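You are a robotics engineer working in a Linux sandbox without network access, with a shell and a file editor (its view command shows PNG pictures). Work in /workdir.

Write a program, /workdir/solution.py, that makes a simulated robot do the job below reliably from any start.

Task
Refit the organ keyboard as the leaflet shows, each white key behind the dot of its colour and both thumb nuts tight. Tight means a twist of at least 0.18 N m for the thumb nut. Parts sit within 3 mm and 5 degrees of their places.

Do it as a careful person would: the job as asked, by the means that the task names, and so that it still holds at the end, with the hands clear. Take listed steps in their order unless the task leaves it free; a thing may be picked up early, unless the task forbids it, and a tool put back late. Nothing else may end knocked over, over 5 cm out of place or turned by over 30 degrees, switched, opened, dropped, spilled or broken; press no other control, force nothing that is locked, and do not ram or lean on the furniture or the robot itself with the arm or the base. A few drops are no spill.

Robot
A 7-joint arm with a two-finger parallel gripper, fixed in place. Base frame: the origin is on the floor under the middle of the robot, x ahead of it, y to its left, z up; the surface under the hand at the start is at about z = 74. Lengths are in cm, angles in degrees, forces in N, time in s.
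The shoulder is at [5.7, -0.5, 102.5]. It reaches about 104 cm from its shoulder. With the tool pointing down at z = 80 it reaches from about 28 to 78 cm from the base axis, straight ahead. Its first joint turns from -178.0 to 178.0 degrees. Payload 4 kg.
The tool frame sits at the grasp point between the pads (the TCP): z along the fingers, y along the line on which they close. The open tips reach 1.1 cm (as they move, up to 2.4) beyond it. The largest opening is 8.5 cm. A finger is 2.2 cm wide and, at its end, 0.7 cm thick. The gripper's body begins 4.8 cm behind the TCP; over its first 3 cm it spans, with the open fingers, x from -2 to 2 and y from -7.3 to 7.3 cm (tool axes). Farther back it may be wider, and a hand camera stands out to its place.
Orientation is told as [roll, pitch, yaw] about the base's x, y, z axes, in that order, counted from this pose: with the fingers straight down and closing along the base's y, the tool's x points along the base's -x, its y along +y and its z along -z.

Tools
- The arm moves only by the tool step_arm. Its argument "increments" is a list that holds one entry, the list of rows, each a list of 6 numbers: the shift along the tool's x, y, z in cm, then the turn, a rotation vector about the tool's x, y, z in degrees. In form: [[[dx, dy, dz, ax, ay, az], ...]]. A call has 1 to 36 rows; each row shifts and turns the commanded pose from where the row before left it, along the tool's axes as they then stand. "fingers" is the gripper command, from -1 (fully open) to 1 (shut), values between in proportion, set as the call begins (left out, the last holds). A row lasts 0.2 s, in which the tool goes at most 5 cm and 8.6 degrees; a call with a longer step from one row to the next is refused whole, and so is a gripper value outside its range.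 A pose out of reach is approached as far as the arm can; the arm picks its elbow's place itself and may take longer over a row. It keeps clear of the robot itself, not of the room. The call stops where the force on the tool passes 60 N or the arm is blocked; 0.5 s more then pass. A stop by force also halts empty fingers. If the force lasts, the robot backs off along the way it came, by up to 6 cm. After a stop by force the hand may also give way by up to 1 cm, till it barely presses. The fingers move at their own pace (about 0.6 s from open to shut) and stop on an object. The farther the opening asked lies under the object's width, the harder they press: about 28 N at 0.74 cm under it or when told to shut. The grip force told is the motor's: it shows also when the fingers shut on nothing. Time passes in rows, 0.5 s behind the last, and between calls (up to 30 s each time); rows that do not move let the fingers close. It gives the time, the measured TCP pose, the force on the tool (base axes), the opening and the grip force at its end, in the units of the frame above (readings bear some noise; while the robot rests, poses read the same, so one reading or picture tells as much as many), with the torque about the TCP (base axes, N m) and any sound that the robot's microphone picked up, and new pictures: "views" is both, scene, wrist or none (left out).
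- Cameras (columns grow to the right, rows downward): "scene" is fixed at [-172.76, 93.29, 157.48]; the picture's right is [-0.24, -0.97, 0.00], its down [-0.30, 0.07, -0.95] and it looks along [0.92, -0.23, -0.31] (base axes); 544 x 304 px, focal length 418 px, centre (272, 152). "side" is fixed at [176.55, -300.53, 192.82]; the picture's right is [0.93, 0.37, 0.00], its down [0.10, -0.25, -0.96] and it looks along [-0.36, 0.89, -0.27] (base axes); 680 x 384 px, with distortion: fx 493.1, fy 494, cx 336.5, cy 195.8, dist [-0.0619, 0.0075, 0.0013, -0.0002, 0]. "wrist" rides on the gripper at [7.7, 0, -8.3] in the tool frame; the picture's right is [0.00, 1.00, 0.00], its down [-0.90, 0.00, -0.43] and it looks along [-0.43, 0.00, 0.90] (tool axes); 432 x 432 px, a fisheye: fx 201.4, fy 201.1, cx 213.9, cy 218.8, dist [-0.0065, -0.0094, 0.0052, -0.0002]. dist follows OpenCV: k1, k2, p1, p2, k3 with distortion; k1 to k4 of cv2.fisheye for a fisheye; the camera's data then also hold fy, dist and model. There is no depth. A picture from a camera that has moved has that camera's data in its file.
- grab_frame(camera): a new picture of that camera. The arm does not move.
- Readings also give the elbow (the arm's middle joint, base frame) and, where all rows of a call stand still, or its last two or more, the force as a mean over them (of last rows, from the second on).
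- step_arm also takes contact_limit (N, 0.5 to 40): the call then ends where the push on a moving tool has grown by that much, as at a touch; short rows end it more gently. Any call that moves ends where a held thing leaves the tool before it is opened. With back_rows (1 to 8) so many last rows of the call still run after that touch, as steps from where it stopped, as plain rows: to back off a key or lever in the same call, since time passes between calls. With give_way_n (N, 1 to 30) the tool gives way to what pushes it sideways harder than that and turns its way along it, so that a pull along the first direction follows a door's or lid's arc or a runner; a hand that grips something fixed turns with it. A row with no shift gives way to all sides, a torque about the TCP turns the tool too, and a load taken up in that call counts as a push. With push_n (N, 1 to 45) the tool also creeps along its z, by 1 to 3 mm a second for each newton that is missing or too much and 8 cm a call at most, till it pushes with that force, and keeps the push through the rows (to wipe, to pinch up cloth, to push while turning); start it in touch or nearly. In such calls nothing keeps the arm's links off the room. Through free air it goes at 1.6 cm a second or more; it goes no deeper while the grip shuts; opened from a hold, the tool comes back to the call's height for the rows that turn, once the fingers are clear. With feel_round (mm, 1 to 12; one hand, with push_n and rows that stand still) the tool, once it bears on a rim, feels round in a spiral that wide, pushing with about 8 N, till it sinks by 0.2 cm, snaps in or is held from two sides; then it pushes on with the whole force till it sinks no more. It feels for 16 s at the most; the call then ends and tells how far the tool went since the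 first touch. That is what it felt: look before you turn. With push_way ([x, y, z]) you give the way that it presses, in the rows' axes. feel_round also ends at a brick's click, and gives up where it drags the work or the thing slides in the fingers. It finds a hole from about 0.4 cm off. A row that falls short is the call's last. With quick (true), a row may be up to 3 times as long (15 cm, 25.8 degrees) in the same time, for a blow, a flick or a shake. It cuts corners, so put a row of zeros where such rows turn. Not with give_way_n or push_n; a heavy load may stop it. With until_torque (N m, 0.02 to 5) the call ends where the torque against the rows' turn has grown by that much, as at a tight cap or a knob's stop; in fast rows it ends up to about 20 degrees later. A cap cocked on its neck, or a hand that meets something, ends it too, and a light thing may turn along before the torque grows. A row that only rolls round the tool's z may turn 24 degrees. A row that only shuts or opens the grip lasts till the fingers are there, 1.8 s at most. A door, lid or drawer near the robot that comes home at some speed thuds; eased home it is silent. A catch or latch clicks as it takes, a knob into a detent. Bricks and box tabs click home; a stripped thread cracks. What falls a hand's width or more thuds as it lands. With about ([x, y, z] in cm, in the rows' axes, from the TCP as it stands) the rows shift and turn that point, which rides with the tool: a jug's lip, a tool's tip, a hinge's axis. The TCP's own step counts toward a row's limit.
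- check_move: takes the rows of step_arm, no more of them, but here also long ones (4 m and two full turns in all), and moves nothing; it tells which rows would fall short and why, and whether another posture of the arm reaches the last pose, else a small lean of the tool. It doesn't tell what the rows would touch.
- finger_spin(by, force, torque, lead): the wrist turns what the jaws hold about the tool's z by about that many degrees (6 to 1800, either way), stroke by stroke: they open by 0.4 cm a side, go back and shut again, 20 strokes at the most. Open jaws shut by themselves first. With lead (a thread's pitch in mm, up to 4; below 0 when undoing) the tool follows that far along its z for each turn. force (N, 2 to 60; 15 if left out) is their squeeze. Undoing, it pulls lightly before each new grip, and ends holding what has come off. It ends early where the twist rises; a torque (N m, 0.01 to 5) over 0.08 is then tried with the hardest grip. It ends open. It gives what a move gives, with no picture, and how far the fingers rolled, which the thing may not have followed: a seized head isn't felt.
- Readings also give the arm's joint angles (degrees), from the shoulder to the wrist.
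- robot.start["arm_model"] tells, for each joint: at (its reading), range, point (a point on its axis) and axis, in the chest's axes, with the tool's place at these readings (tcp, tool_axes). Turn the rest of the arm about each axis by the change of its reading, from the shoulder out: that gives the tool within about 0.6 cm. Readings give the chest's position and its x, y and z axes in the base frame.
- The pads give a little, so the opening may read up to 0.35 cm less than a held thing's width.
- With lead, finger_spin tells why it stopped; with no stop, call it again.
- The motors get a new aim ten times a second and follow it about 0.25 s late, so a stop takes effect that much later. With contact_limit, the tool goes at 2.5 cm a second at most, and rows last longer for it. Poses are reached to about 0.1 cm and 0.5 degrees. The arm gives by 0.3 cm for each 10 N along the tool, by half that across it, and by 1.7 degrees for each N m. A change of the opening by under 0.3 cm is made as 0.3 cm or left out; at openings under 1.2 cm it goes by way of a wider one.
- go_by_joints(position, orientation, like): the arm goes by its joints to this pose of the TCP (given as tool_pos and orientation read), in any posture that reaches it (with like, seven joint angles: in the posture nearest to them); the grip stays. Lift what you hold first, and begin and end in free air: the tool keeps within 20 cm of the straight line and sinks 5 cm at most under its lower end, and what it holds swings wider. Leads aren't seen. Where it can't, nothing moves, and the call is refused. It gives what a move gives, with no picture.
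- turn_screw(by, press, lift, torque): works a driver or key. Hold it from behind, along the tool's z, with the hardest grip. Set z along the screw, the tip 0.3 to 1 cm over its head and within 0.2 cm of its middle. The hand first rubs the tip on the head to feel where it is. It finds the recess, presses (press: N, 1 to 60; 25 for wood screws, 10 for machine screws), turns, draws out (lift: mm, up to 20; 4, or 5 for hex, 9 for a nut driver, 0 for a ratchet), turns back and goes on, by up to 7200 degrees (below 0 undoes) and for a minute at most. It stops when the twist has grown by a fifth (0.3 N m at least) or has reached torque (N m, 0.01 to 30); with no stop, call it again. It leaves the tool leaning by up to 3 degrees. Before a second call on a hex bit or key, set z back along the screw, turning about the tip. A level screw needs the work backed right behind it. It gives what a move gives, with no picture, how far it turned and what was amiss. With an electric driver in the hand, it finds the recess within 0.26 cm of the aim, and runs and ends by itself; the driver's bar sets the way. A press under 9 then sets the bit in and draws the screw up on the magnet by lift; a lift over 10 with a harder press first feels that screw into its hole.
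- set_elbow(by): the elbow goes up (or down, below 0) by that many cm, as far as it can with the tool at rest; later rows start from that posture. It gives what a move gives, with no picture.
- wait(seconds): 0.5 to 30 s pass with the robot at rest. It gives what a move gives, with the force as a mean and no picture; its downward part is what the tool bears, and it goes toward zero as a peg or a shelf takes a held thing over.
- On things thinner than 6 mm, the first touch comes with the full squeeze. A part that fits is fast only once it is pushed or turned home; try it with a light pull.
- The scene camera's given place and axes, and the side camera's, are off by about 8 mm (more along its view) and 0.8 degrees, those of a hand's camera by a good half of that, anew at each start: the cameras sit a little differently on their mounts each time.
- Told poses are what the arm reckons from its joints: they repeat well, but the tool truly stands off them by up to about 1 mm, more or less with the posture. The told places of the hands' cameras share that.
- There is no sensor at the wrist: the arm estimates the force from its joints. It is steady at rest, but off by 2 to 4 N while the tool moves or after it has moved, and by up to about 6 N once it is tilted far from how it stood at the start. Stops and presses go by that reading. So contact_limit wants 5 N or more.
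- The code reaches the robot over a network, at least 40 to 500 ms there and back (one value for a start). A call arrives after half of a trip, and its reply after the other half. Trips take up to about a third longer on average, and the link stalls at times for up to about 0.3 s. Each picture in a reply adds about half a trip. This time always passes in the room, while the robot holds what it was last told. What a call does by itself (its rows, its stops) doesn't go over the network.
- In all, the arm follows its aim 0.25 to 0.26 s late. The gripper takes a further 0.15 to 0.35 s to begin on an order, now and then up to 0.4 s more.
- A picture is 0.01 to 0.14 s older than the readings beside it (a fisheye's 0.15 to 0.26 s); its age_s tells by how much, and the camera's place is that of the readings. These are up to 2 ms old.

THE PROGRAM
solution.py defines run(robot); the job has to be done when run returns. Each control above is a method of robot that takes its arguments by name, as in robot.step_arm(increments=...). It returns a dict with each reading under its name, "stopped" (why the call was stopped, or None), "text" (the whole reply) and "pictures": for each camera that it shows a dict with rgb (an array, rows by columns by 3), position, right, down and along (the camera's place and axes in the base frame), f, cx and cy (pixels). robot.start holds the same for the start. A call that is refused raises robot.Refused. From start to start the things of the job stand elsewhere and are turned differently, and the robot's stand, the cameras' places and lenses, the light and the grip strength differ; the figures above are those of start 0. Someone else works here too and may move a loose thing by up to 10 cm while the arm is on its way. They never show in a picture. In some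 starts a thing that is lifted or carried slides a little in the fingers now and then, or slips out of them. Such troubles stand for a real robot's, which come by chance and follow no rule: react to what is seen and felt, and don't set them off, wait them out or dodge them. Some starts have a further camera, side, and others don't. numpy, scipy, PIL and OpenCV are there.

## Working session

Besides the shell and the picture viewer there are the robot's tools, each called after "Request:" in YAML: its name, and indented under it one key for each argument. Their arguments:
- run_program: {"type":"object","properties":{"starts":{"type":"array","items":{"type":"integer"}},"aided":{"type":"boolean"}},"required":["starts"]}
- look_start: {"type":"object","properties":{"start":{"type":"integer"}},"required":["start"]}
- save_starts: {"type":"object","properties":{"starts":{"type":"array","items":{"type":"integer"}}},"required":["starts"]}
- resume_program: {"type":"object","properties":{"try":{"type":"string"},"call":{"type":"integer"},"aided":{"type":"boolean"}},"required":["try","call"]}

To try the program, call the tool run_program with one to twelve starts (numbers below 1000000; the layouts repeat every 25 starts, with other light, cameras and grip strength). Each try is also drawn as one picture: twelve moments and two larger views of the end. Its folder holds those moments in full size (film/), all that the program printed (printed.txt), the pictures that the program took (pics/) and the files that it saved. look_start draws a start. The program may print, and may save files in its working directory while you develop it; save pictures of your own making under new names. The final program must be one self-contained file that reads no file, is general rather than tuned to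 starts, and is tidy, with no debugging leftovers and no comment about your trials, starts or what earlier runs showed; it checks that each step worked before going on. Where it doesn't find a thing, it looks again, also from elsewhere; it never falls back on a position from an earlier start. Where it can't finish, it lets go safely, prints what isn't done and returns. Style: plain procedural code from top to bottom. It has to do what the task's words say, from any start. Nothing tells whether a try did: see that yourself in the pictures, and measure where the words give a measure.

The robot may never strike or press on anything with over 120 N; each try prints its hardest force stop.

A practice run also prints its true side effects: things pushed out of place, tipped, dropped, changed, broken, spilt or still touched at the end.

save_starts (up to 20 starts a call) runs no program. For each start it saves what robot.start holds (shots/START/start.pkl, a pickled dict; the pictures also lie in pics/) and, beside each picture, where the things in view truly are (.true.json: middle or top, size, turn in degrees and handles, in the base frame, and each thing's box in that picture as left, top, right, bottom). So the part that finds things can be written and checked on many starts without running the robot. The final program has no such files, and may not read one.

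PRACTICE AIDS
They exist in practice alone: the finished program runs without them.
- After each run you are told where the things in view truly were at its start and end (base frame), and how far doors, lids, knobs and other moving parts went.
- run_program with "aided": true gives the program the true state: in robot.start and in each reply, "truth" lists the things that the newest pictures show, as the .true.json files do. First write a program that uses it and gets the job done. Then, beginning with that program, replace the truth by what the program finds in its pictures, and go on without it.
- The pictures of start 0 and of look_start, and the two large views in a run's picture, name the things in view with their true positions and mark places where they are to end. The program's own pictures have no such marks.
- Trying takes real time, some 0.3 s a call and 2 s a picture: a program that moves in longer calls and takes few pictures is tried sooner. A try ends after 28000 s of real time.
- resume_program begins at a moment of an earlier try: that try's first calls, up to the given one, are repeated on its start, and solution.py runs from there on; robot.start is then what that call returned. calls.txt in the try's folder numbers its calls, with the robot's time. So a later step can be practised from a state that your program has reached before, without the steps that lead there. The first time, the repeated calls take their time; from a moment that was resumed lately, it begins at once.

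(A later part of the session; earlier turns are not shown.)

```bash
cd /workdir && cat src/e_survey.py src/f_stray.py
```

```text
# ---------------------------------------------------------------- getting to know the table

OVER_HEAD = frame(yaw=90) @ TOOL_DOWN             # jaws across a part, the camera over its front
PARTS = set(COLOURS) | {"black", "rail", "nut"}
MAP_HALF = 110
ON_PLACE = (0.5, 0.5, 0.04, 0.1, 0.1, 1.5)        # how well the bed's pose is known before it is fitted


def table_beyond(view, bearing, side):
    """Whether the table goes on to this side of a bearing."""
    maps = table_map(view, room["table_z"])
    x, y = np.moveaxis(maps["places"] - ARM_AXIS, -1, 0)
    beyond = (side * (np.degrees(np.arctan2(y, x)) - bearing) > 8) & (np.hypot(x, y) < 75)
    return (maps["table"] & beyond).sum() * CELL ** 2 > 150


def sweep(distance, roll):
    """Pictures of the whole table from high above."""
    views, first = [], polar(arm["pose"])[0]
    set_fingers(8.5)
    for side in (1, -1):
        for bearing in np.arange(first + 9 * side, 130 * side, 18 * side):
            travel(from_polar(bearing, distance, room["table_z"] + 24, roll), 24)
            views.append(look())
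            if not table_beyond(views[-1], bearing + 0.11 * roll, side):
                break
    return views


def list_parts(views):
    """Make the list of the loose parts anew, each from the view that shows it best."""
    found = []
    for view in views:
        view["camera"] = view["told"] @ arm["correction"]
        found += things_in(view, room["table_z"], PARTS)
    room["loose"] = []
    for name, pose, merit in sorted(found, key=lambda thing: -thing[2]):
        clash = any(gap_to(other, pose[:3, 3]) < 0.6 for other in room["loose"] + [("bed", room["bed"])])
        twin = name not in ("black", "nut") and any(other[0] == name for other in room["loose"])
        if not clash and not twin:
            room["loose"].append((name, pose, merit))


def set_lane():
    """The line along the table through the bed, from the way the parts are spread out."""
    places = np.array([thing[1][:2, 3] for thing in room["loose"]] + [room["bed"][:2, 3]])
    outward = np.linalg.svd(places - places.mean(0))[2][-1] if len(places) > 8 else unit(places[-1] - ARM_AXIS)
    outward *= np.sign(outward @ (places[-1] - ARM_AXIS))
    room["lane"] = outward, outward @ places[-1]


def map_table(views):
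    """Map, in squares of 1 cm, how far each place lies from the table's rim and from anything big on it."""
    free = np.zeros((2 * MAP_HALF + 1,) * 2, np.uint8)
    for view in views:
        maps = table_map(view, room["table_z"])
        free[squares(maps["places"][maps["table"]])] = 1
    room["margin"] = cv2.distanceTransform(cv2.morphologyEx(free, cv2.MORPH_CLOSE, np.ones((5, 5))), cv2.DIST_L2, 5)


def squares(points):
    return tuple(np.clip(np.round(points[..., k]).astype(int), -MAP_HALF, MAP_HALF) + MAP_HALF for k in (0, 1))


def is_fitted(seat):
    return any(np.allclose(seat, place) for _, place in room["fitted"])


def fitted_parts():
    return [(FORMS[name], room["bed"] @ seat) for name, seat in room["fitted"]]


def measure_bed(view, held=()):
    """Bring the bed's pose up to date from a view; tells whether it was found where it had been."""
    start = frame(*room["bed"][:2, 3], room["table_z"], yaw_of(room["bed"]))
    pose, share = fit([view], BED, start, ON_PLACE, fitted_parts() + list(held))
    room["bed_seen"] = share > 0.5
    if room["bed_seen"]:
        room["bed"] = pose
    return room["bed_seen"]


def find_bed():
    """Look for the bed over its last place, if there is one, and then all over the table."""
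    for attempt in range(3):
        if room["bed"] is not None and attempt == 0:
            bearing, distance = polar(room["bed"])[:2]
            travel(from_polar(bearing - 4, min(distance, 55), room["table_z"] + 24, 90), 24)
            views = [look()]
        else:
            views = sweep(45 + 3 * attempt, 90 if attempt != 1 else -90)
        beds = [thing for view in views for thing in things_in(view, room["table_z"], {"bed"})]
        if beds:
            room.update(bed=max(beds, key=lambda thing: thing[2])[1], bed_seen=True)
            return views
    raise Trouble("the key bed was not found")


def touch_bed():
    """Measure the table's height by a light touch of the fingertips on the floor of the bed."""
    set_fingers(0)
    spot = room["bed"] @ frame(0, 2.1, BASE_Z + TIP)
    spot = from_polar(*polar(spot)[:3], polar(arm["pose"])[3])
    travel(raised(spot, 6), 9)
    move(raised(spot, 1.0), contact_limit=6.0)
    touched = not move(raised(spot, -1.5), pace=0.15, contact_limit=6.0)
    if touched:
        room["table_z"] = look()["tool"][2, 3] - TIP - BASE_Z
    move(raised(spot, 7))
    set_fingers(8.5)
    return touched


def calibrate():
    """Find how the camera truly sits on the hand, from views of the bed; tells whether they agreed."""
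    sights = []
    for sideways, height, roll in ((0, 16, 130), (7, 12, 90), (-7, 12, 140), (0, 12, 20), (-7, 12, -90), (7, 12, -140)):
        bearing, distance = polar(room["bed"])[:2]
        travel(from_polar(bearing + np.degrees(sideways / distance), distance, room["table_z"] + height, roll), 12)
        view = look()
        pose, _ = fit([view], BED, room["bed"], (1, 1, 1, 1, 1, 2), (), (12, 9, 6, 4, 3))
        pose, share = fit([view], BED, pose, (1, 1, 1, 1, 1, 2))
        if share > 0.6:
            sights.append((view["told"], inverse(view["camera"]) @ pose))
            room["bed"] = frame(*pose[:2, 3], room["table_z"], yaw_of(pose))
    if len(sights) < 5:
        return False

    def misses(guess):
        bed = frame(guess[6], guess[7], room["table_z"], guess[8])
        return np.concatenate([untwist(inverse(bed) @ told @ twist(guess[:6]) @ seen) / [1, 1, 1, 5, 5, 3] for told, seen in sights])

    def solve():
        best = least_squares(misses, np.r_[np.zeros(6), room["bed"][:2, 3], yaw_of(room["bed"])])
        if abs(best.fun).max() > 0.2:
            return False
        arm["correction"] = twist(best.x[:6])
        room["bed"] = frame(best.x[6], best.x[7], room["table_z"], best.x[8])
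        return True

    return solve() and touch_bed() and solve()


def survey():
    """Find the bed, calibrate the camera on it and list the loose parts."""
    views = find_bed()
    for _ in range(4):
        if calibrate():
            list_parts(views)
            set_lane()
            map_table(views)
            return
        find_bed()
    raise Trouble("the hand camera could not be calibrated")
# ---------------------------------------------------------------- finding a part that has slipped or been moved

ANYHOW = (1.0, 1.0, 1.0, 8.0, 12.0, 6.0)          # how well such a part's pose is known before it is fitted
LOOKS = dict(dict.fromkeys(COLOURS, ("white", 1.2, 17.9, 0.8)), rail=("white", 1.3, 24.8, 0.7),
             black=("black", 1.1, 13.2, 1.0), nut=("brass", 1.8, 1.8, 0.9))     # colour, width, length, margin


def known_parts():
    return [(name, room["bed"] @ seat) for name, seat in room["fitted"]] + [thing[:2] for thing in room["loose"]]


def odd_patches(views, name, centre):
    """Poses of patches round a place that have a part's colour and size and that no known part accounts for."""
    colour, *size = LOOKS[name]
    alike = [(FORMS[label], pose) for label, pose in known_parts() if LOOKS[kind(label)][0] == colour]
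    if name == "black":
        alike += [(BLACK, room["bed"] @ seat) for seat in BLACK_SEATS]
    found = []
    for height in (1.2, 2.5, 3.8, 5.1):
        places = grid(centre, 27, room["table_z"] + height)
        own, around, count = np.zeros((3,) + places.shape[:2])
        for view in views:
            maps = colour_maps(view, places)
            if colour in maps:
                known = covered(alike, view, places)
                own += maps[colour] * np.where(known, 0.38, 1)
                around += maps["seen"] * np.maximum(1 - maps[colour], known)
                count += maps["seen"]
        maps = {"places": places[..., :2], "seen": count > 0, colour: own / np.maximum(count, 1), "table": around / np.maximum(count, 1)}
        found += [(score, frame(x, y, room["table_z"] + height - 1.2, yaw)) for x, y, yaw, score in patches(maps, colour, *size, 3)]
    return [pose for _, pose in sorted(found, key=lambda patch: -patch[0])[:6]]


def fit_stray(views, label, start, others=()):
    pose, _ = fit(views, FORMS[label], start, np.array(ANYHOW), (), (7, 5, 3))
    return (label, *fit(views, FORMS[label], pose, np.array(ANYHOW) / 2, others, (3, 2, 1.5)))


def plausible(views, label, pose):
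    """Whether a part can lie like this, is none of the known ones and, if a white key, has the right dot."""
    lowest = apply(pose, corners_of(FORMS[label]))[:, 2].min() - room["table_z"]
    twins = [place for other, place in known_parts() if LOOKS[kind(other)] == LOOKS[kind(label)]
             and gap_to((other, place), apply(pose, spine(label) / 2)).max() < 0.3 and abs(place[2, 3] - pose[2, 3]) < 0.7]
    if label in COLOURS and min(dot_misses(view, pose)[COLOURS.index(label)] for view in views) > 0.8:
        return False
    return -0.4 < lowest < 5.5 and tilt_of(pose) < 55 and not twins


def stray_in(views, name, near):
    """The part of this kind that lies round a place in any way, as (label, pose, share), or None."""
    starts = [(name, raised(near, dz)) for dz in (0, 0.7)]
    starts += [(name, room["bed"] @ raised(seat, 0.6)) for seat in BLACK_SEATS if name == "black" and not is_fitted(seat)]
    for patch in odd_patches(views, name, near[:3, 3]):
        for label in [label for label in FORMS if kind(label) == name]:
            turns = {"nut facing left": range(0, 360, 45)}.get(label, (0,) if name in ("nut", "rail") else (0, 180))
            starts += [(label, patch @ frame(yaw=turn) @ frame(-GRIPS[label][0])) for turn in turns]
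    rough = sorted((fit_stray(views, *start) for start in starts), key=lambda thing: -thing[2])
    others = [(BED, room["bed"])] + fitted_parts()
    nudges = [frame(), frame(0, 0.9), frame(0, -0.9), frame(z=0.6), frame(z=-0.6)]
    close = [fit_stray(views, label, pose @ nudge, others) for label, pose, _ in rough[:5] for nudge in nudges]
    close = [thing for thing in close if thing[2] > 0.55 and plausible(views, *thing[:2])]
    return max(close, key=lambda thing: thing[2], default=None)


def find_stray(name, near):
    """Look from three sides for a part round a place, and put it at the head of the list of loose parts."""
    set_fingers(8.5)
    bearing, distance = in_lane(np.r_[polar(near)[:2], 0, 0, 0, 0], 10)[:2]
    views = []
    for roll in np.array([140, 20, -100]) * (1 if arm["joints"][6] > 0 else -1):
        travel(from_polar(bearing, np.clip(distance, 36, 62), room["table_z"] + 15, roll), 15)
        views.append(look())
    found = stray_in(views, name, near)
    if found:
        room["loose"].append((*found[:2], 2.0))


def whereabouts(name):
    """The label and pose of a loose part of this kind; the table is searched again if none is listed."""
    def listed():
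        return [thing for thing in room["loose"] if kind(thing[0]) == name]

    if name in room["astray"]:
        find_stray(name, room["astray"].pop(name))
    outward, _ = room["lane"]
    for distance, roll, aside in ((50, -90, 6), (42, 90, -6)):
        if not listed():
            list_parts(sweep(min(distance, polar(room["bed"])[1]), roll))
        for along in (0, 20, 40, -20, -40):
            if not listed():
                find_stray(name, frame(*(along * outward[::-1] * [-1, 1] + aside * outward)) @ room["bed"])
    if not listed():
        raise Trouble(f"no loose {name} part was found")
    return max(listed(), key=lambda thing: thing[2])[:2]
```

```bash
cd /workdir && cat src/g_handle.py
```

```text
# ---------------------------------------------------------------- picking up and putting down

REACH, HAND_LENGTH = 68.5, 31.0                   # with the tool down; from the wrist to the TCP
IN_HAND = (0.1, 1.0, 0.3, 4.0, 0.4, 0.6)          # how well a held part's pose is known before it is fitted


def middle_grip(form):
    middle = corners_of({"solids": [s for s in form["solids"] if s["top"][:, 1].min() < 0 < s["top"][:, 1].max()]})
    low, high = middle.min(0), middle.max(0)
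    return (low[0] + high[0]) / 2, -0.6 if high[1] > 2 else 0, low[2] + 0.25, high[0] - low[0]


# Where the fingertips hold a part, and its width there. Keys that go in beside a cheek or
# another key's shank leave no room for a finger; they are held by their upper part.
GRIPS = {label: middle_grip(form) for label, form in FORMS.items()}
GRIPS.update({name: (shank_x(i), -0.3, 0.75 if i in (0, 3, 7) else 0.25, SHANKS[i]) for i, name in enumerate(COLOURS)})
GRIPS.update(black=(0, -0.7, 0.95, 1.1), rail=(0, 0, 0.25, 1.6), nut=(0, 0, 0.5, 2.6))


def usual_hold(label):
    """A part's pose in the tool frame when it is held as intended."""
    return inverse(frame(*GRIPS[label][:3]) @ OVER_HEAD @ frame(z=-TIP))


def between_pads(label, held):
    """The nearest pose in the tool frame that the flat pads allow: slid or tipped between them."""
    return usual_hold(label) @ twist(untwist(inverse(usual_hold(label)) @ held) * [0, 1, 1, 1, 0, 0])


def levelled(pose):
    return frame(*pose[:2, 3], room["table_z"], yaw_of(pose))


def lies_flat(pose):
    return abs(pose[2, 3] - room["table_z"]) < 0.45 and tilt_of(pose) < 8


def forget(pose):
    room["loose"] = [thing for thing in room["loose"] if np.linalg.norm(thing[1][:3, 3] - pose[:3, 3]) > 0.01]


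def look_alikes(label, pose):
    """The poses in which a part would look the same."""
    turns = {"rail": (0, 180), "nut": range(0, 360, 15), "nut overturned": range(0, 360, 15)}.get(label, (0,))
    return [pose @ frame(yaw=turn) for turn in turns]


def choose_grip(label, pose):
    """The part's pose, the fingertips' frame in it and the jaws' play, for a grip that leaves the fingers room.

    The usual grip comes first; then come less play, another place along the part and less depth.
    """
    x, y, z, width = GRIPS[label]
    things = [(FORMS[other], place) for other, place in known_parts()] + [(BED, room["bed"]), (PINS, room["bed"])]

    def cost(option):
        turned, shift, lift, play = option
        roll = abs(polar(turned @ OVER_HEAD)[3])
        return 0.3 * abs(shift) + 2 * lift + 0.4 * (play < 1) + abs(roll - 140) / 500 + 0.3 * (roll > 165)

    shifts = [shift for shift in range(-5, 6) if abs(shift) < 0.62 * HALF_SIZES[label][1]]
    options = [(turned, shift, lift, play) for turned in look_alikes(label, pose) for shift in shifts
               for lift in (0, 0.3, 0.6, 0.85) for play in (1.5, 0.7)]
    for turned, shift, lift, play in sorted(options, key=cost):
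        grip = frame(x, y + shift, z + lift)
        above = apply(turned @ grip, [0, 0, 500])
        soles = [[side * (width + play) / 2 + side * out, along, up] for side in (-1, 1) for along in np.linspace(-1.2, 1.2, 9)
                 for out, up in ((-0.1, -0.1), (0.3, -0.1), (0.75, -0.1), (1.1, 0.5), (1.45, 0.5), (2.5, 2.0))]
        soles = apply(turned @ grip, soles)
        if (blocked(FORMS[label], turned, above, apply(turned @ grip, [[0, 0, 0.3]])).all()
                and not any(blocked(form, place, above, soles).any() for form, place in things + [(FORMS[label], turned)])):
            return turned, grip @ OVER_HEAD, play
    return pose, frame(x, y, z) @ OVER_HEAD, 0.7


def grasp_pose(tips, width):
    """The tool's pose for fingertips at this pose; it leans where they lie beyond the reach of an upright hand."""
    tips = polar(tips)
    tips[4:] *= min(1, 25 / (np.linalg.norm(tips[4:]) + 1e-9))
    if tips[1] > 62:
        tips[3] = np.clip(tips[3], -172, 172)
    if tips[1] > REACH:
        tips[2] -= 0.3
        tips[4:] = 0, -np.degrees(np.arcsin(min((tips[1] - REACH) / HAND_LENGTH, 0.55)))
    soles = apply(from_polar(*tips), [[x, y * (width / 2 + 1.4), 0] for x in (-1.1, 1.1) for y in (-1, 1)])
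    tips[2] += max(room["table_z"] + 0.15 - soles[:, 2].min(), 0)
    return from_polar(*tips) @ frame(z=-TIP)


def still_held():
    """Whether the fingers are still kept apart by the part; if not, it is to be looked for round this place."""
    if arm["held"] is not None and abs(arm["opening"] - arm["width"]) > 0.45:
        room["astray"][kind(arm["part"])] = arm["pose"] @ arm["held"]
        arm["held"] = None
    return arm["held"] is not None


def measure_held(view, first=False, low=False):
    """Bring the held part's pose in the tool frame up to date; tells whether it is upright and was made out.

    A black key or a nut shows too little of its height, which is taken from the grasp instead.
    Of a black key that is `low` over its slot, only the tail can be followed.
    """
    name, arm["held_seen"] = arm["part"], False
    if not still_held() or name != kind(name):
        return False
    form, spread = FORMS[name], IN_HAND
    slips = [(0, 0), (0.7, 0), (-0.7, 0), (0, 6), (0, -6), (1.6, 0), (-1.6, 0), (0, 14), (0, -14)]
    if name == "black":
        spread = (0.1, 1.0, 0.002, 4, 0.1, 0.3) if first else (0.002, 0.002 if low else 1.0, 0.002, 4, 0.01, 0.01)
        form, slips = BLACK_TAIL if low else BLACK, [slip for slip in slips if slip[0] == 0 or not low]
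    if name == "nut":
        spread, slips = (0.1, 1.0, 0.002, 0.01, 0.01, 0.01), slips[:3]
    last = view["tool"] @ (between_pads(name, arm["held"]) if first else arm["held"])
    best = fit([view], form, last, spread, (), (2, 1.5, 1.5)) if name == "black" and not first else (last, 0.0)
    for slide, tip in slips:
        if best[1] > 0.78:
            break
        pose, _ = fit([view], form, last @ twist([0, slide, 0, tip, 0, 0]), spread, (), (7, 5, 3))
        if first or name != "black":
            pose = view["tool"] @ between_pads(name, inverse(view["tool"]) @ pose)
        best = max(best, fit([view], form, pose, spread, (), (3, 2, 1.5, 1.5)), key=lambda f: f[1])
    if best[1] > 0.5:
        arm.update(held=inverse(view["tool"]) @ best[0], held_seen=True)
    return arm["held_seen"]


def well_held():
    """Whether the part sits in the fingers closely enough to what was intended to be fitted."""
    if arm["held"] is None or not arm["held_seen"]:
        return False
    name = arm["part"]
    _, slide, rise, tip = untwist(inverse(usual_hold(name)) @ arm["held"])[:4]
    sag = 0.5 if GRIPS[name][2] < 0.3 else 0.25
    return abs(slide) < (0.2 if name == "nut" else 1.2) and -sag < rise < 0.25 and abs(tip) < 6


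def holding(pose):
    """The tool's pose that brings the held part to this pose."""
    return pose @ inverse(arm["held"])


def close_look(label, pose):
    """The pose of a part right under the hand, or None if it does not lie there as listed."""
    view, others = look(), [] if lies_flat(pose) else [(BED, room["bed"])] + fitted_parts()
    spread = (1.0, 1.0, 0.02, 0.06, 0.06, 0.01 if label in ("nut", "nut overturned") else 6.0)
    seen, share = fit([view], FORMS[label], pose, spread, others, (6, 4, 3, 2, 1.5))
    if label == "black" and fit([view], BLACK, seen @ frame(yaw=180), spread, others, (6, 4, 3, 2, 1.5))[1] > share:
        return None
    return seen if share > (0.6 if label == kind(label) and not others else 0.45) else None


def grasp(label, pose, grip, width, play):
    """Close the fingers on a part and lift it a little; tells whether it came."""
    room["astray"][kind(label)] = pose
    set_fingers(width + play)
    if not travel(raised(grasp_pose(pose @ grip, width), 7)):
        return False
    straighten_arm()
    for _ in range(3):
        move(raised(grasp_pose(pose @ grip, width), 2.8), contact_limit=8.0)
        seen = close_look(label, pose)
        if seen is None:
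            return False
        shift, pose = np.linalg.norm(seen[:2, 3] - pose[:2, 3]), frame(z=pose[2, 3] - seen[2, 3]) @ seen
        if shift < 0.4:
            break
    goal = grasp_pose(pose @ grip, width)
    move(goal @ frame(z=-2.0))
    move(goal, pace=0.4, contact_limit=8.0)
    if arm["pose"][2, 3] < goal[2, 3] + 0.3:
        set_fingers(0)
        if abs(arm["opening"] - width) < 0.45:
            del room["astray"][kind(label)]
            arm.update(held=inverse(arm["pose"]) @ pose, part=label, width=width)
        else:
            set_fingers(width + play)
    move(raised(arm["pose"], 3.0), pace=1.0)
    return still_held()


def pick_up(label, pose):
    """Take a listed part into the fingers and see how it sits there; tells whether it came."""
    forget(pose)
    pose, grip, play = choose_grip(label, levelled(pose) if label == kind(label) and lies_flat(pose) else pose)
    if grasp(label, pose, grip, GRIPS[label][3], play):
        measure_held(look(), first=True)
    return still_held()


def can_turn(label, pose):
    """Whether a part that has rolled over lies where the hand has the room and the reach to turn it."""
    face = levelled(pose) @ frame(yaw=0 if "right" in label else 180)
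    _, distance, _, roll = polar(face @ frame(yaw=180) @ TOOL_DOWN)[:4]
    behind = apply(face, [[-back, y, 0] for back in range(0, 30, 3) for y in spine(label)[::4, 1]])
    return lies_flat(pose) and 48 < distance < 60 and 15 < abs(roll) < 80 and gap_to(("bed", room["bed"]), behind).min() > 3


def free_spot(label):
    """The best free place nearby on which to lay the held part."""
    bearing, _, _, roll = polar(arm["pose"])[:4]
    ways = np.array([(b, d, r) for b in polar(room["bed"])[0] + np.arange(-48, 49, 3) for d in range(42, 61, 3) for r in range(-150, 151, 15)])
    spots = np.array([frame(*ARM_AXIS + d * np.array([np.cos(np.radians(b)), np.sin(np.radians(b))]), room["table_z"], b + r + 90)
                      for b, d, r in ways])
    points = np.vstack([spine(label), [[x, y, 0] for x in (-2.2, 2.2) for y in (-1.5, 1)]])
    points = np.einsum("nij,kj->nki", spots[:, :3, :3], points) + spots[:, None, :3, 3]
    gaps = np.min([gap_to(thing, points).min(1) for thing in room["loose"] + [("bed", room["bed"])]], 0)
    gaps = np.minimum(gaps, room["margin"][squares(points)].min(1) - 2)
    merits = np.minimum(gaps, 2.5) + 0.1 * np.minimum(gaps, 6) - abs(ways[:, 0] - bearing) / 60 - abs(ways[:, 2] - roll) / 300
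    ranked = spots[np.argsort(-merits)]
    return next((spot for spot in ranked if label == kind(label) or can_turn(label, spot)), ranked[0])


def lay_down(goal):
    """Lower the tool from over this pose till the held part or the hand touches the table, and open the fingers."""
    move(raised(goal, 1.0), contact_limit=8.0)
    move(raised(goal, -0.3), pace=0.2, contact_limit=6.0)
    room["astray"][kind(arm["part"])] = arm["pose"] @ arm["held"]
    arm["held"] = None
    set_fingers(arm["width"] + 1.2)
    move(raised(arm["pose"], 1.5) @ frame(z=-3.0))


def put_down():
    """Lay the held part on a free spot, to take it anew."""
    label, spot = arm["part"], free_spot(arm["part"])
    travel(holding(raised(spot, OVER_TABLE)))
    seen = measure_held(look())
    if still_held():
        lay_down(holding(spot))
        if seen:
            room["loose"].append((label, levelled(room["astray"].pop(label)), 2.0))


def turn_over(label, pose):
    """Turn a part by a quarter about its length, towards upright.

    The hand can lean far only with the jaws closing along that axis, so a key on its
    side is held by the ends of its knob. Other parts are leant till they fall over.
    """
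    side, name = 1 if "right" in label else -1, kind(label)
    along = frame(yaw=90 + 90 * side) @ TOOL_DOWN
    if name == "nut":
        grip, width, angle = twist([*((-0.85, 0, 0.7) if "left" in label else (-0.3, 0, 0.4)), 0, -12, 0]) @ along, 2.6, 82
    elif "facing" in label and name != "rail":
        grip, width, angle = frame(1.35 * side, HALF_SIZES[label][1] - 0.63, 0.2) @ along, 1.25, 70
    else:
        grip, width, angle = frame(*GRIPS[label][:2], 0.25) @ OVER_HEAD, GRIPS[label][3], 55
    if grasp(label, pose, inverse(pose) @ levelled(pose) @ grip, width, 1.4):
        pivot = levelled(pose)
        goal = pivot @ twist([0, 0, 0, 0, -side * angle, 0]) @ inverse(pivot) @ raised(arm["pose"], -3.0)
        corners = np.vstack([apply(goal @ arm["held"], corners_of(FORMS[label])), apply(goal, corners_of(hand_shape(width))) + [0, 0, 0.3]])
        goal, upright = raised(goal, room["table_z"] - corners[:, 2].min()), raised(arm["pose"], 5)
        move(raised(goal, 3.0))
        if still_held():
            lay_down(goal)
        move(upright)
```

```bash
cd /workdir && cat src/h_fit.py src/i_run.py dev/hook.py dev/build.sh dev/ed.py
```

```text
# ---------------------------------------------------------------- fitting the parts

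# Heights over the seat: where a part is first looked at, where it is lined up, down to where it is
# then lowered, and under which both its ends must be to show that it has caught its pins or studs.
HEIGHTS = {name: (3.6, 1.5, 0.5 - GRIPS[name][2], 0.8) for name in COLOURS}
HEIGHTS.update(black=(3.6, 1.5, -0.15, 0.6), rail=(3.6, 2.7, 1.7, 2.0), nut=(2.8, 1.7, 0.3, 0.9))
NUDGES = [(0, 0), (0, 0), (0, 0.12), (0, -0.12), (0.1, 0), (-0.1, 0)]
THREAD = 1.0                                      # pitch in mm
TIGHT, LEAST_TIGHT = 0.26, 0.2                    # N m


def end_misses(name, pose, seat):
    """How far the two ends of a part lie from where a seat in the bed wants them, in the seat's axes."""
    ends = 0.9 * spine(name)[[0, -1]]
    return apply(inverse(room["bed"] @ seat) @ pose, ends) - ends


def easy_seat(name, seat):
    """The same seat, turned as the part allows, to keep the wrist off its limit."""
    def roll(turned):
        return polar(room["bed"] @ turned @ OVER_HEAD)[3]

    if name == "rail":
        return min((seat, seat @ frame(yaw=180)), key=lambda turned: abs(abs(roll(turned)) - 95))
    if name == "nut":
        return seat @ frame(yaw=np.clip(roll(seat), -150, 150) - roll(seat))
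    return seat


def line_up(place, tolerance, low):
    """Steer the held part by sight to a place over the bed; tells whether it is well held and the bed is there."""
    for _ in range(4):
        move(holding(room["bed"] @ place), pace=0.8, contact_limit=10.0)
        view = look()
        if not (measure_held(view, low=low) and well_held()):
            return False
        part = view["tool"] @ arm["held"]
        if not measure_bed(view, [(FORMS[arm["part"]], part)]):
            return False
        if abs(end_misses(arm["part"], part, place)[:, :2]).max() < tolerance:
            break
    return True


def lower_in(name, seat):
    """Carry the held part to its seat and lower it; tells whether it has caught its pins or studs."""
    high, hover, lowest, caught = HEIGHTS[name]
    viewing = seat @ frame(0, -2.0 if name == "black" else 0, high)      # a black key's front shows against the white ones
    if not (travel(holding(room["bed"] @ viewing)) and still_held()):
        return False
    for attempt, nudge in enumerate(NUDGES):
        aim = seat @ frame(*nudge)
        if attempt % 2 == 0 and not line_up(viewing, 0.4, False):
            return False
        if name == "black":
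            move(holding(room["bed"] @ raised(aim, hover + 0.8)), pace=0.8)
        if not (still_held() and line_up(raised(aim, hover), 0.08, True)):
            return False
        move(holding(room["bed"] @ raised(aim, lowest)), pace=0.12, contact_limit=8.0)
        view = look()
        if measure_held(view, low=True) and end_misses(name, view["tool"] @ arm["held"], seat)[:, 2].max() < caught:
            return True
        move(raised(arm["pose"], 1.2 if attempt % 2 == 0 else 2.6), pace=0.6)
        if not still_held():
            return False
    return False


def seated(view, name, seat):
    """Whether a view shows a part lying in its seat."""
    place = room["bed"] @ seat
    others = [(form, pose) for form, pose in fitted_parts() if np.linalg.norm(pose[:3, 3] - place[:3, 3]) > 0.01]
    form, spread, radii = FORMS[name], (0.2, 0.3, 0.5, 3, 0.5, 1), (6, 4, 3, 2, 1.5)
    if name == "black":
        form, spread, radii = BLACK_TAIL, (0.05, 0.02, 0.5, 0.01, 0.01, 0.01), (2, 1.5, 1.5)
    if name == "nut":
        spread = (0.02, 0.02, 0.5, 0.01, 0.01, 0.01)
    pose, share = fit([view], form, place, spread, others, radii)
    return share > 0.5 and abs(end_misses(name, pose, seat)).max() < 0.3


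def back_off(name, seat, opening):
    """Open the fingers no more than there is room for, rise and look; tells whether the part lies in its seat."""
    arm["held"] = None
    set_fingers(opening)
    move(raised(arm["pose"], 2.0), pace=0.6)
    set_fingers(8.5)
    if name in ("black", "nut"):
        travel(raised(room["bed"] @ easy_seat(name, seat) @ frame(*GRIPS[name][:3]) @ OVER_HEAD, 6), 0)
    view = look()
    measure_bed(view, [(FORMS[name], room["bed"] @ seat)])
    return seated(view, name, seat)


def tighten():
    """Spin the nut between the fingers down its stud; tells whether it came to take the twist asked for."""
    arm["held"] = None
    for turn, torque in [(1080, TIGHT)] * 4 + [(180, (TIGHT + LEAST_TIGHT) / 2), (180, LEAST_TIGHT)]:
        stop = note(arm["robot"].finger_spin(by=turn, lead=THREAD, torque=torque))["stopped"] or ""
        if "torque asked" in stop or "nothing" in stop:
            break
    return "torque asked" in stop


def make_fast(name, seat):
    """Finish a part that has caught its pins or studs and let go of it; tells whether it is in place."""
    if name == "rail":
        move(holding(room["bed"] @ raised(seat, 0.2)), pace=0.15, contact_limit=10.0)
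    tight = name != "nut" or tighten()
    return back_off(name, seat, GRIPS[name][3] + (1.5 if name == "nut" else 0.4)) and tight


def lies_in(name, pose, seat):
    """Whether a loose part is in its seat after all; a nut that stands on its stud is tightened there."""
    off = inverse(room["bed"] @ seat) @ pose
    if name != "nut":
        return min(abs(end_misses(name, turned, seat)).max() for turned in look_alikes(name, pose)) < 0.3
    if np.linalg.norm(off[:2, 3]) > 0.3 or off[2, 3] > 0.9 or tilt_of(off) > 12:
        return False
    grip = raised(room["bed"] @ easy_seat(name, seat) @ frame(*GRIPS[name][:3]) @ OVER_HEAD, TIP + max(off[2, 3], 0))
    set_fingers(GRIPS[name][3] + 1.2)
    travel(raised(grip, 2.5))
    move(grip, pace=0.4, contact_limit=8.0)
    tight = tighten()
    return (back_off(name, seat, GRIPS[name][3] + 1.5) or off[2, 3] < 0.3) and tight


def install(name, seat):
    """Fetch a part and fit it; whatever goes wrong, find it again, set it upright and try anew."""
    for _ in range(16):
        if not room["bed_seen"]:
            find_bed()
        label, pose = whereabouts(name)
        turnable = [turned for turned in look_alikes(label, pose) if label != name and can_turn(label, turned)]
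        if label == name and lies_in(name, pose, seat):
            forget(pose)
            return
        if turnable:
            forget(pose)
            turn_over(label, turnable[len(turnable) // 2])
        elif pick_up(label, pose) and well_held() and lower_in(name, easy_seat(name, seat)):
            if make_fast(name, easy_seat(name, seat)):
                return
            room["astray"][name] = room["bed"] @ seat
        if still_held():
            put_down()
    raise Trouble(f"the {name} part could not be fitted")
# ---------------------------------------------------------------- the job

STAGES = [list(zip(COLOURS, WHITE_SEATS)) + [("black", seat) for seat in BLACK_SEATS],
          [("rail", RAIL_SEAT)], [("nut", seat) for seat in NUT_SEATS]]


def inspect(steps):
    """Look the keyboard over from above; returns those of the steps whose parts do not lie in their seats."""
    set_fingers(8.5)
    for x in (-4, 4):
        if steps and travel(room["bed"] @ frame(x, 3, 11) @ OVER_HEAD, 11):
            view = look()
            measure_bed(view)
            steps = [(name, seat) for name, seat in steps if not seated(view, name, seat)]
    return steps


def do_stage(steps):
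    """Fit these parts in their order, then look them over and see to any that is not in place."""
    for name, seat in steps:
        if not is_fitted(seat):
            install(name, seat)
            room["fitted"].append((name, seat))
    for name, seat in inspect(steps):
        room["fitted"] = [part for part in room["fitted"] if part[1] is not seat]
        room["astray"][name] = room["bed"] @ seat
        install(name, seat)
        room["fitted"].append((name, seat))


def clear_hands():
    """Lay down what is held and rise."""
    if still_held():
        put_down()
    set_fingers(min(arm["opening"] + 0.4, 8.5))
    move(raised(arm["pose"], max(room["table_z"] + 20 - arm["pose"][2, 3], 0)))


def run(robot):
    begin(robot)
    try:
        survey()
        for steps in STAGES:
            do_stage(steps)
        print("The keyboard is refitted and both thumb nuts are tight.")
    except (Trouble, robot.Refused) as trouble:
        print(f"Stopped: {trouble}.")
        print("Not fitted:", ", ".join(name for steps in STAGES for name, seat in steps if not is_fitted(seat)))
    clear_hands()


# ======== development hook
import pickle as _pk, time as _tm, traceback as _tb, sys as _sys
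np.set_printoptions(suppress=True, precision=2, linewidth=200)
_log = []; _snaps = []; _n = [0]; _truth = {}; _out = open('trace.txt', 'w', buffering=1)
_note = note
def note(reply):
    r = _note(reply)
    chain = [f.name for f in _tb.extract_stack()[:-1] if f.name in globals() and f.name not in ('run', '_run', 'step', 'follow', 'note')]
    extra = [l for l in reply['text'].split('\n') if l.split(':')[0] not in reply and 'joints allow' not in l]
    pic = (reply.get('pictures') or {}).get('wrist')
    if pic is not None:
        _log.append(dict(call=_n[0], tag='/'.join(chain), opening=arm['opening'], correction=arm['correction'].copy(), table_z=room['table_z'],
                         pic={k: (cv2.imencode('.png', v)[1] if k == 'rgb' else v) for k, v in pic.items()}, fits=[], truth=reply.get('truth')))
    if reply.get('truth'): _truth['now'] = reply['truth']
    print(f"  #{_n[0]} t={reply['clock']:.0f} {'/'.join(chain)}{' P%d' % (len(_log) - 1) if pic is not None else ''} p={arm['pose'][:3, 3]} pol={polar(arm['pose'])[[0,1,3,4,5]].round(0)} w={arm['opening']:.2f} F={arm['force']} j3,7={arm['joints'][2]:.0f},{arm['joints'][6]:.0f}",
          (reply['stopped'] or '')[:70], extra if extra and _n[0] else '', file=_out)
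    _snaps.append(_pk.dumps(({k: v for k, v in room.items() if k != 'margin'}, {k: arm.get(k) for k in ('correction', 'held', 'part', 'width', 'held_seen')})))
    if pic is not None: _log[-1]['snap'] = _snaps[-1]
    _n[0] += 1
    return r
def dbg(*a): print('>>', *a, file=_out)
_run = run
def run(robot):
    t = _tm.process_time()
    try:
        _run(robot)
    except Exception:
        print(_tb.format_exc())
    finally:
        print('cpu', _tm.process_time() - t)
        _pk.dump(_log, open('log.pkl', 'wb')); _pk.dump(_snaps, open('snaps.pkl', 'wb')); np.save('margin.npy', room.get('margin', 0))
def _wrap(fname, after):
    f = globals()[fname]
    def g(*a, **k):
        r = f(*a, **k); after(r, *a, **k); return r
    globals()[fname] = g
def _name(form): return ([k for k, v in FORMS.items() if v is form] + ['top'])[0]
_last = {}
def _fit(r, views, form, *a, **k):
    _last['fit'] = r
    if views[0] is arm.get('view') and _log and _tb.extract_stack()[-3].name not in ('settle', 'white_at', 'fit_stray'):
        n = _name(form); _log[-1]['fits'] = [f for f in _log[-1]['fits'] if f[0] != n or n in ('black', 'nut') and np.linalg.norm(f[1][:3, 3] - r[0][:3, 3]) > 2] + [(n, r[0])]
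_wrap('fit', _fit)
_wrap('measure_held', lambda r, v, *a, **k: dbg('held', arm['part'], 'LOST' if arm['held'] is None else untwist(inverse(usual_hold(arm['part'])) @ arm['held']), r, 'share %.2f' % _last['fit'][1]))
_wrap('measure_bed', lambda r, *a: dbg('bed', r, untwist(_last['fit'][0]), 'share %.2f' % _last['fit'][1]))
_wrap('end_misses', lambda r, n, *a: abs(r).max() < 3 and dbg('ends', n, r.ravel()))
_wrap('seated', lambda r, v, n, s: dbg('SEATED', n, r, 'share %.2f' % _last['fit'][1]))
def _stray(r, views, n, near):
    dbg('STRAY', n, 'near', near[:3, 3], r and (r[0], r[1][:3, 3].round(2), round(yaw_of(r[1]), 1), 'tilt %.0f share %.2f' % (tilt_of(r[1]), r[2])))
    for e in _log[-len(views):]:
        e['stray'] = (n, near); e['fits'] = [r[:2]] if r else []
_wrap('stray_in', _stray)
_wrap('choose_grip', lambda r, l, p: dbg('GRIP', l, r[1][:3, 3] - GRIPS[l][:3], r[2]))
_wrap('close_look', lambda r, l, p: r is None and dbg('NOT THERE', l, 'share %.2f' % _last['fit'][1]))
_wrap('turn_over', lambda r, l, p: dbg('TURNED', l))
_wrap('tighten', lambda r: dbg('TIGHT', r))
_wrap('install', lambda r, n, s: dbg('INSTALLED', n))
_wrap('inspect', lambda r, s: dbg('INSPECT', [n for n, _ in r]))
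_wrap('calibrate', lambda r: dbg('CAL', r, untwist(arm['correction']), room['table_z'], untwist(room['bed'])))
_wrap('list_parts', lambda r, v: dbg('PARTS', [(n, *np.round([*p[:2, 3], yaw_of(p), m], 1).tolist()) for n, p, m in room['loose']]))
_wrap('pick_up', lambda r, n, p: dbg('PICK', n, r))
_wrap('put_down', lambda r: dbg('PUT'))
_wrap('lower_in', lambda r, n, s: dbg('LOWER', n, r))
if 'RESUME' in globals():
    import base64 as _b64, zlib as _zl
    _n[0] = RESUME_CALL; _snaps += [None] * RESUME_CALL
    def survey():
        r, a = _pk.loads(_b64.b64decode(RESUME)); room.update(r); arm.update(a)
        room['fitted'] = [(n, [s for st in STAGES for _, s in st if np.allclose(s, p)][0]) for n, p in room['fitted']]
        room['margin'] = np.frombuffer(_zl.decompress(_b64.b64decode(RESUME_MARGIN)), np.uint8).reshape(221, 221) / 4; look()
#!/bin/bash
# build.sh final | dev [extra.py]
cd /workdir
python3 - "$@" <<'P'
import sys,glob
parts=[open(f).read().strip('\n') for f in sorted(glob.glob('src/[a-z]_*.py'))]
s='\n\n\n'.join(parts)+'\n'
if sys.argv[1]!='final':
    for f in sys.argv[2:]: s+='\n\n'+open(f).read()
    import os,pickle,base64
    if os.environ.get('R'):
        run,call=os.environ['R'].split(':');sn=pickle.load(open(f'runs/{run}/snaps.pkl','rb'))
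        s+='\nRESUME=%r\nRESUME_CALL=%s\n'%(base64.b64encode(sn[min(int(call)+1,len(sn)-1)]).decode(),call)
        import zlib,numpy as np
        s+='RESUME_MARGIN=%r\n'%base64.b64encode(zlib.compress(np.uint8(np.minimum(np.load(f'runs/{run}/margin.npy'),12)*4).tobytes())).decode()
    s+=open('dev/hook.py').read()
compile(s,'s','exec');open('solution.py','w').write(s)
P
def sub(f, old, new, cnt=1):
    s=open(f).read()
    assert old in s, (f, old)
    open(f,'w').write(s.replace(old,new) if cnt==0 else s.replace(old,new,cnt))
def between(f,a,b,new):
    s=open(f).read(); i=s.index(a); j=s.index(b,i) if b else len(s)
    open(f,'w').write(s[:i]+new+s[j:])
import glob
def F(c): return glob.glob(f'/workdir/src/{c}_*.py')[0]
```

```bash
cd /workdir && cat dev/t3.py dev/t5.py dev/lg.py; ls runs | tail -30
```

```text
import sys;sys.path.insert(0,'dev')
from lg import *
from t2 import score,FORM,ALL
import time
def tr_of(L):
    T={}
    for e in L[:9]:
        for t in e['truth'] or []: T[(t['name'],tuple(t['centre']))]=t
    out=[]
    for t in T.values():
        n=t['name'];n={'key bed':'bed','key rail':'rail','black key':'black','thumb nut':'nut'}.get(n,n.split()[0])
        out.append((n,frame(*t['centre'][:2],74,t['yaw']+(90 if n=='rail' else 0))))
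    return out
def cal(L):
    b=[p for n,p in tr_of(L) if n=='bed'][0];vs=[]
    for i in range(9,21):
        v=V(L[i]);p,sh=fit(v,BED,b,[.5,.5,.5,1,1,1],(),(9,7,5,3,2));p,sh=fit(v,BED,p,[.5,.5,.5,1,1,1]);vs.append((v,p,sh))
    def res(z): return np.concatenate([untwist(inverse(frame(z[6],z[7],74,z[8]))@v['told']@twist(z[:6])@inverse(v['camera'])@p)/[.05,.05,.05,.2,.2,.1] for v,p,_ in vs])
    z=least_squares(res,np.r_[np.zeros(6),b[:2,3],yaw_of(b)]).x;print(z,abs(res(z)).max())
    return twist(z[:6])
if __name__=='__main__':
  for run in sys.argv[1:]:
    L=load(run);c=cal(L);tr=tr_of(L)
    for i in range(1,9):
        v=V(L[i],c);t=time.time();found=things_in(v,74,ALL);print(run,i,'%.1fs'%(time.time()-t),*score(v,found,tr))
import sys;sys.path.insert(0,'/workdir/dev')
from lg import *
np.set_printoptions(precision=2)
for run in sys.argv[1:]:
  L=load(run);print(run)
  for i,e in enumerate(L):
    if not e['fits'] or e['fits'][0][0] not in('black','top') or not 1<e['opening']<1.16: continue
    v=V(e);arm['opening']=e['opening']
    if 'pick_up' in e['tag']:
      o=untwist(inverse(v['tool']@usual_hold('black'))@e['fits'][0][1]);o[3]=0;arm['held']=usual_hold('black')@twist(o);print()
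    low=e['fits'][0][0]=='top'
    S=[];f0=fit
    def ff(*a,**k):
        r=f0(*a,**k);S.append(r[1]);return r
    import t1;t1.fit=ff
    measure_held(v,'black',low);t1.fit=f0
    o=untwist(inverse(usual_hold('black'))@arm['held'])
    print(f" P{i}{'L' if low else ' '} y{o[1]:.2f} p{o[3]:.1f} s{max(S[1::2]):.2f}/{len(S)//2}",end=' |')
  print()
import sys;sys.path.insert(0,'dev')
from t1 import *
def load(run):
    L=pickle.load(open(f'/workdir/runs/{run}/log.pkl','rb'))
    for e in L: e['pic']['rgb']=cv2.imdecode(e['pic']['rgb'],1)
    return L
def V(e,cor=None): return make_view(e['pic'],e['opening'],e['correction'] if cor is None else cor)
def sheet(ims,cols,out='/tmp/a.png'):
    h=max(i.shape[0] for i in ims);w=max(i.shape[1] for i in ims)
    ims=[cv2.copyMakeBorder(i,0,h-i.shape[0],0,w-i.shape[1],0) for i in ims];ims+=[ims[0]*0]*(-len(ims)%cols)
    cv2.imwrite(out,np.vstack([np.hstack(ims[i:i+cols]) for i in range(0,len(ims),cols)])[...,::-1])
def label(im,t): cv2.putText(im,t,(4,14),0,.45,(255,255,0),1,cv2.LINE_AA);return im
def show(run,idx,sc=1,cols=4,crop=None):
    L=load(run);sheet([label(draw(V(L[i]),L[i]['fits'] and [(FORMS.get(n,BLACK_TAIL),p,()) for n,p in L[i]['fits']] if sc>1 else [],sc,crop,False),f"P{i} #{L[i]['call']} {L[i]['tag'][-40:]}") for i in idx],cols)
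if __name__=='__main__': show(sys.argv[1],eval(sys.argv[2]),**eval('dict(%s)'%(sys.argv[3] if len(sys.argv)>3 else '')))
002_start1
004_start0
005_start20
006_start20
007_start20
008_start10
008_start18
008_start19
008_start2
009_start2
010_start2
011_start2
012_start2
013_start2
014_start2
015_start2
016_start2
017_start2
018_start2
019_start2
020_start2
021_start3
021_start4
021_start5
021_start6
022_start2
```

```bash
cd /workdir && cat dev/t1.py | head -40; sed -i 's/fit(v,BED/fit([v],BED/g' dev/t3.py && time python3 dev/t3.py 008_start10 008_start19 008_start2 008_start18 2>&1 | cut -c1-220
```

```text
import pickle,sys
import glob
exec(compile(''.join(open(f).read() for f in sorted(glob.glob('/workdir/src/[a-z]_*.py'))),'SRC','exec'))
np.set_printoptions(suppress=True,precision=3,linewidth=170)
def draw(view,items,sc=3,crop=None,hand=True):
    im=cv2.resize(view['rgb'].astype(np.uint8),None,fx=sc,fy=sc,interpolation=cv2.INTER_CUBIC)
    for form,pose,others in items:
        e,a=visible_edges(view,form,pose,others)
        if not len(e): continue
        t,n,w=find_edges(view,pose,e,a,1.5);px=project(view,apply(pose,e[:,:3]))
        for p,q,ww,nn in zip(px,t,w,n):
            ok=ww>.2 and abs((p-q)@nn)<.8
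            cv2.circle(im,tuple(np.round((p+.5)*sc-.5).astype(int).tolist()),1,(0,0,255) if ok else (255,0,255),-1)
    if hand:
        g=np.stack(np.meshgrid(np.linspace(-1.6,1.6,300),np.linspace(-1.6,1.9,300)),-1);P=apply(view['camera'],np.concatenate([g,np.ones((300,300,1))],-1)*40)
        b=blocked(view['hand'],view['tool'],view['camera'][:3,3],P).astype(np.uint8);b=b-cv2.erode(b,np.ones((3,3)))
        for p in project(view,P[b>0]): cv2.circle(im,tuple(np.round((p+.5)*sc-.5).astype(int).tolist()),0,(255,255,0),-1)
    im=im[::-1,::-1]
    if crop: im=im[crop[1]*sc:crop[3]*sc,crop[0]*sc:crop[2]*sc]
    return np.ascontiguousarray(im)
if __name__=='__main__':
    print(MOUNT)
    x0=np.load('/tmp/cal20.npy');cor=twist(np.r_[x0[:3],np.degrees(x0[3:6])])
    L=lambda r:pickle.load(open(f'runs/{r}_start20/shots.pkl','rb'))
    S5,S6=L('005'),L('006')
    V=lambda s:make_view(s['pictures']['wrist'],s.get('grip_width',8.5),cor)
    ims=[]
    import time;t=time.time()
    v=V(S5[2]);p,sh=fit(v,BED,frame(50.5,5.3,74,-100),[1,1,.3,.3,.3,3]);print(untwist(p),sh,time.time()-t);ims.append(draw(v,[(BED,p,())],2))
    v=V(S6[21]);p,sh=fit(v,WHITES[1],frame(42,23.8,79.2,-85.2),[1,1,.3,3,1,3]);print(untwist(p),sh);ims.append(draw(v,[(WHITES[1],p,())],2))
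    v=V(S6[29]);p,sh=fit(v,BLACK,frame(55.17,-17.05,79.2,-175.3),[.3,1,.3,3,1,1]);print(untwist(p),sh);ims.append(draw(v,[(BLACK,p,())],2))
    v=V(S6[19]);p,sh=fit(v,WHITES[1],frame(42,23.8,74,-85.2),[1,1,.3,.3,.3,3]);print(untwist(p),sh);ims.append(draw(v,[(WHITES[1],p,())],2))
    cv2.imwrite('/tmp/a.png',np.vstack([np.hstack(ims[:2]),np.hstack(ims[2:])])[...,::-1])
[ -0.395   0.404   0.095  -0.306  -0.29    0.13   44.008  42.973 -40.408] 0.8211681443018595
008_start10 1 0.0s 0 []
008_start10 2 0.6s 0 []
008_start10 3 1.0s 3 []
008_start10 4 1.5s 7 []
008_start10 5 2.0s 10 []
008_start10 6 2.2s 13 []
008_start10 7 2.1s 9 []
008_start10 8 1.5s 4 []
[-0.344  0.461  0.583 -0.297 -0.033  0.042 43.524 46.747 52.107] 1.4402169363891115
008_start19 1 0.0s 0 []
008_start19 2 0.7s 0 []
008_start19 3 1.0s 3 []
008_start19 4 1.5s 6 []
008_start19 5 1.9s 9 []
008_start19 6 2.6s 9 []
008_start19 7 2.3s 9 ['BAD pink d=1.0 dy=180 m=0.25']
008_start19 8 1.7s 3 ['MISS green dist=22 share=0.91']
[  0.186   0.485  -0.105  -0.342   0.151  -0.186  53.673  10.75  -99.162] 1.2954811027352489
008_start2 1 1.6s 5 []
008_start2 2 2.1s 6 ['MISS black dist=16 share=0.78']
008_start2 3 1.8s 8 []
008_start2 4 2.5s 11 []
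008_start2 5 2.1s 9 []
008_start2 6 1.5s 5 ['MISS teal dist=17 share=0.86']
008_start2 7 1.1s 3 ['MISS green dist=33 share=0.98', 'MISS teal dist=33 share=0.88']
008_start2 8 0.9s 1 []
[  0.281   0.001   0.839  -0.097   0.411   0.337  47.436  38.9   -42.48 ] 2.121762585051119
008_start18 1 0.0s 0 []
008_start18 2 0.6s 0 []
008_start18 3 1.2s 5 []
008_start18 4 1.5s 6 []
008_start18 5 1.9s 9 []
008_start18 6 2.0s 10 ['BAD pink d=13.7 dy=-4 m=0.20']
008_start18 7 1.9s 6 []
008_start18 8 1.3s 4 []
real	0m50.806s
user	0m50.724s
sys	0m0.166s
```

```bash
cd /workdir && cat > dev/names.py <<'E'
import symtable,builtins,sys,ast,glob
s='\n\n'.join(open(f).read() for f in sorted(glob.glob('/workdir/src/[a-z]_*.py')))
t=symtable.symtable(s,'s','exec');top={x.get_name() for x in t.get_symbols() if x.is_assigned() or x.is_imported() or x.is_namespace()}
used=set()
def walk(t):
    for x in t.get_symbols():
        if x.is_global() and x.is_referenced():
            used.add(x.get_name())
            if x.get_name() not in top and not hasattr(builtins,x.get_name()): print('UNDEFINED',x.get_name(),'in',t.get_name())
        elif t.get_type()=='function' and x.is_local() and not x.is_referenced() and not x.get_name().startswith(('_','.')) and not any(x.get_name() in c.get_frees() for c in t.get_children() if hasattr(c,'get_frees')): print('unused local',x.get_name(),'in',t.get_name())
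    for c in t.get_children(): walk(c)
walk(t);print('unused globals',top-used-{'run'})
E
python3 dev/names.py; dev/build.sh dev
```

```text
unused local moved in misses
unused local pose in white_at
unused local nudges in black_at
unused local eye in things_in
unused local x in both_ways
unused local y in both_ways
unused local yaw in both_ways
unused local share in swing
unused local bed in misses
unused local patch in stray_in
unused local others in stray_in
unused local nudges in stray_in
unused local pose in forget
unused local pose in look_alikes
unused local width in choose_grip
unused local shifts in choose_grip
unused local width in grasp_pose
unused globals {'middle_grip', 'STUD_Z', 'BLACK_HEIGHT', 'white_shape', 'ROLLS'}
```

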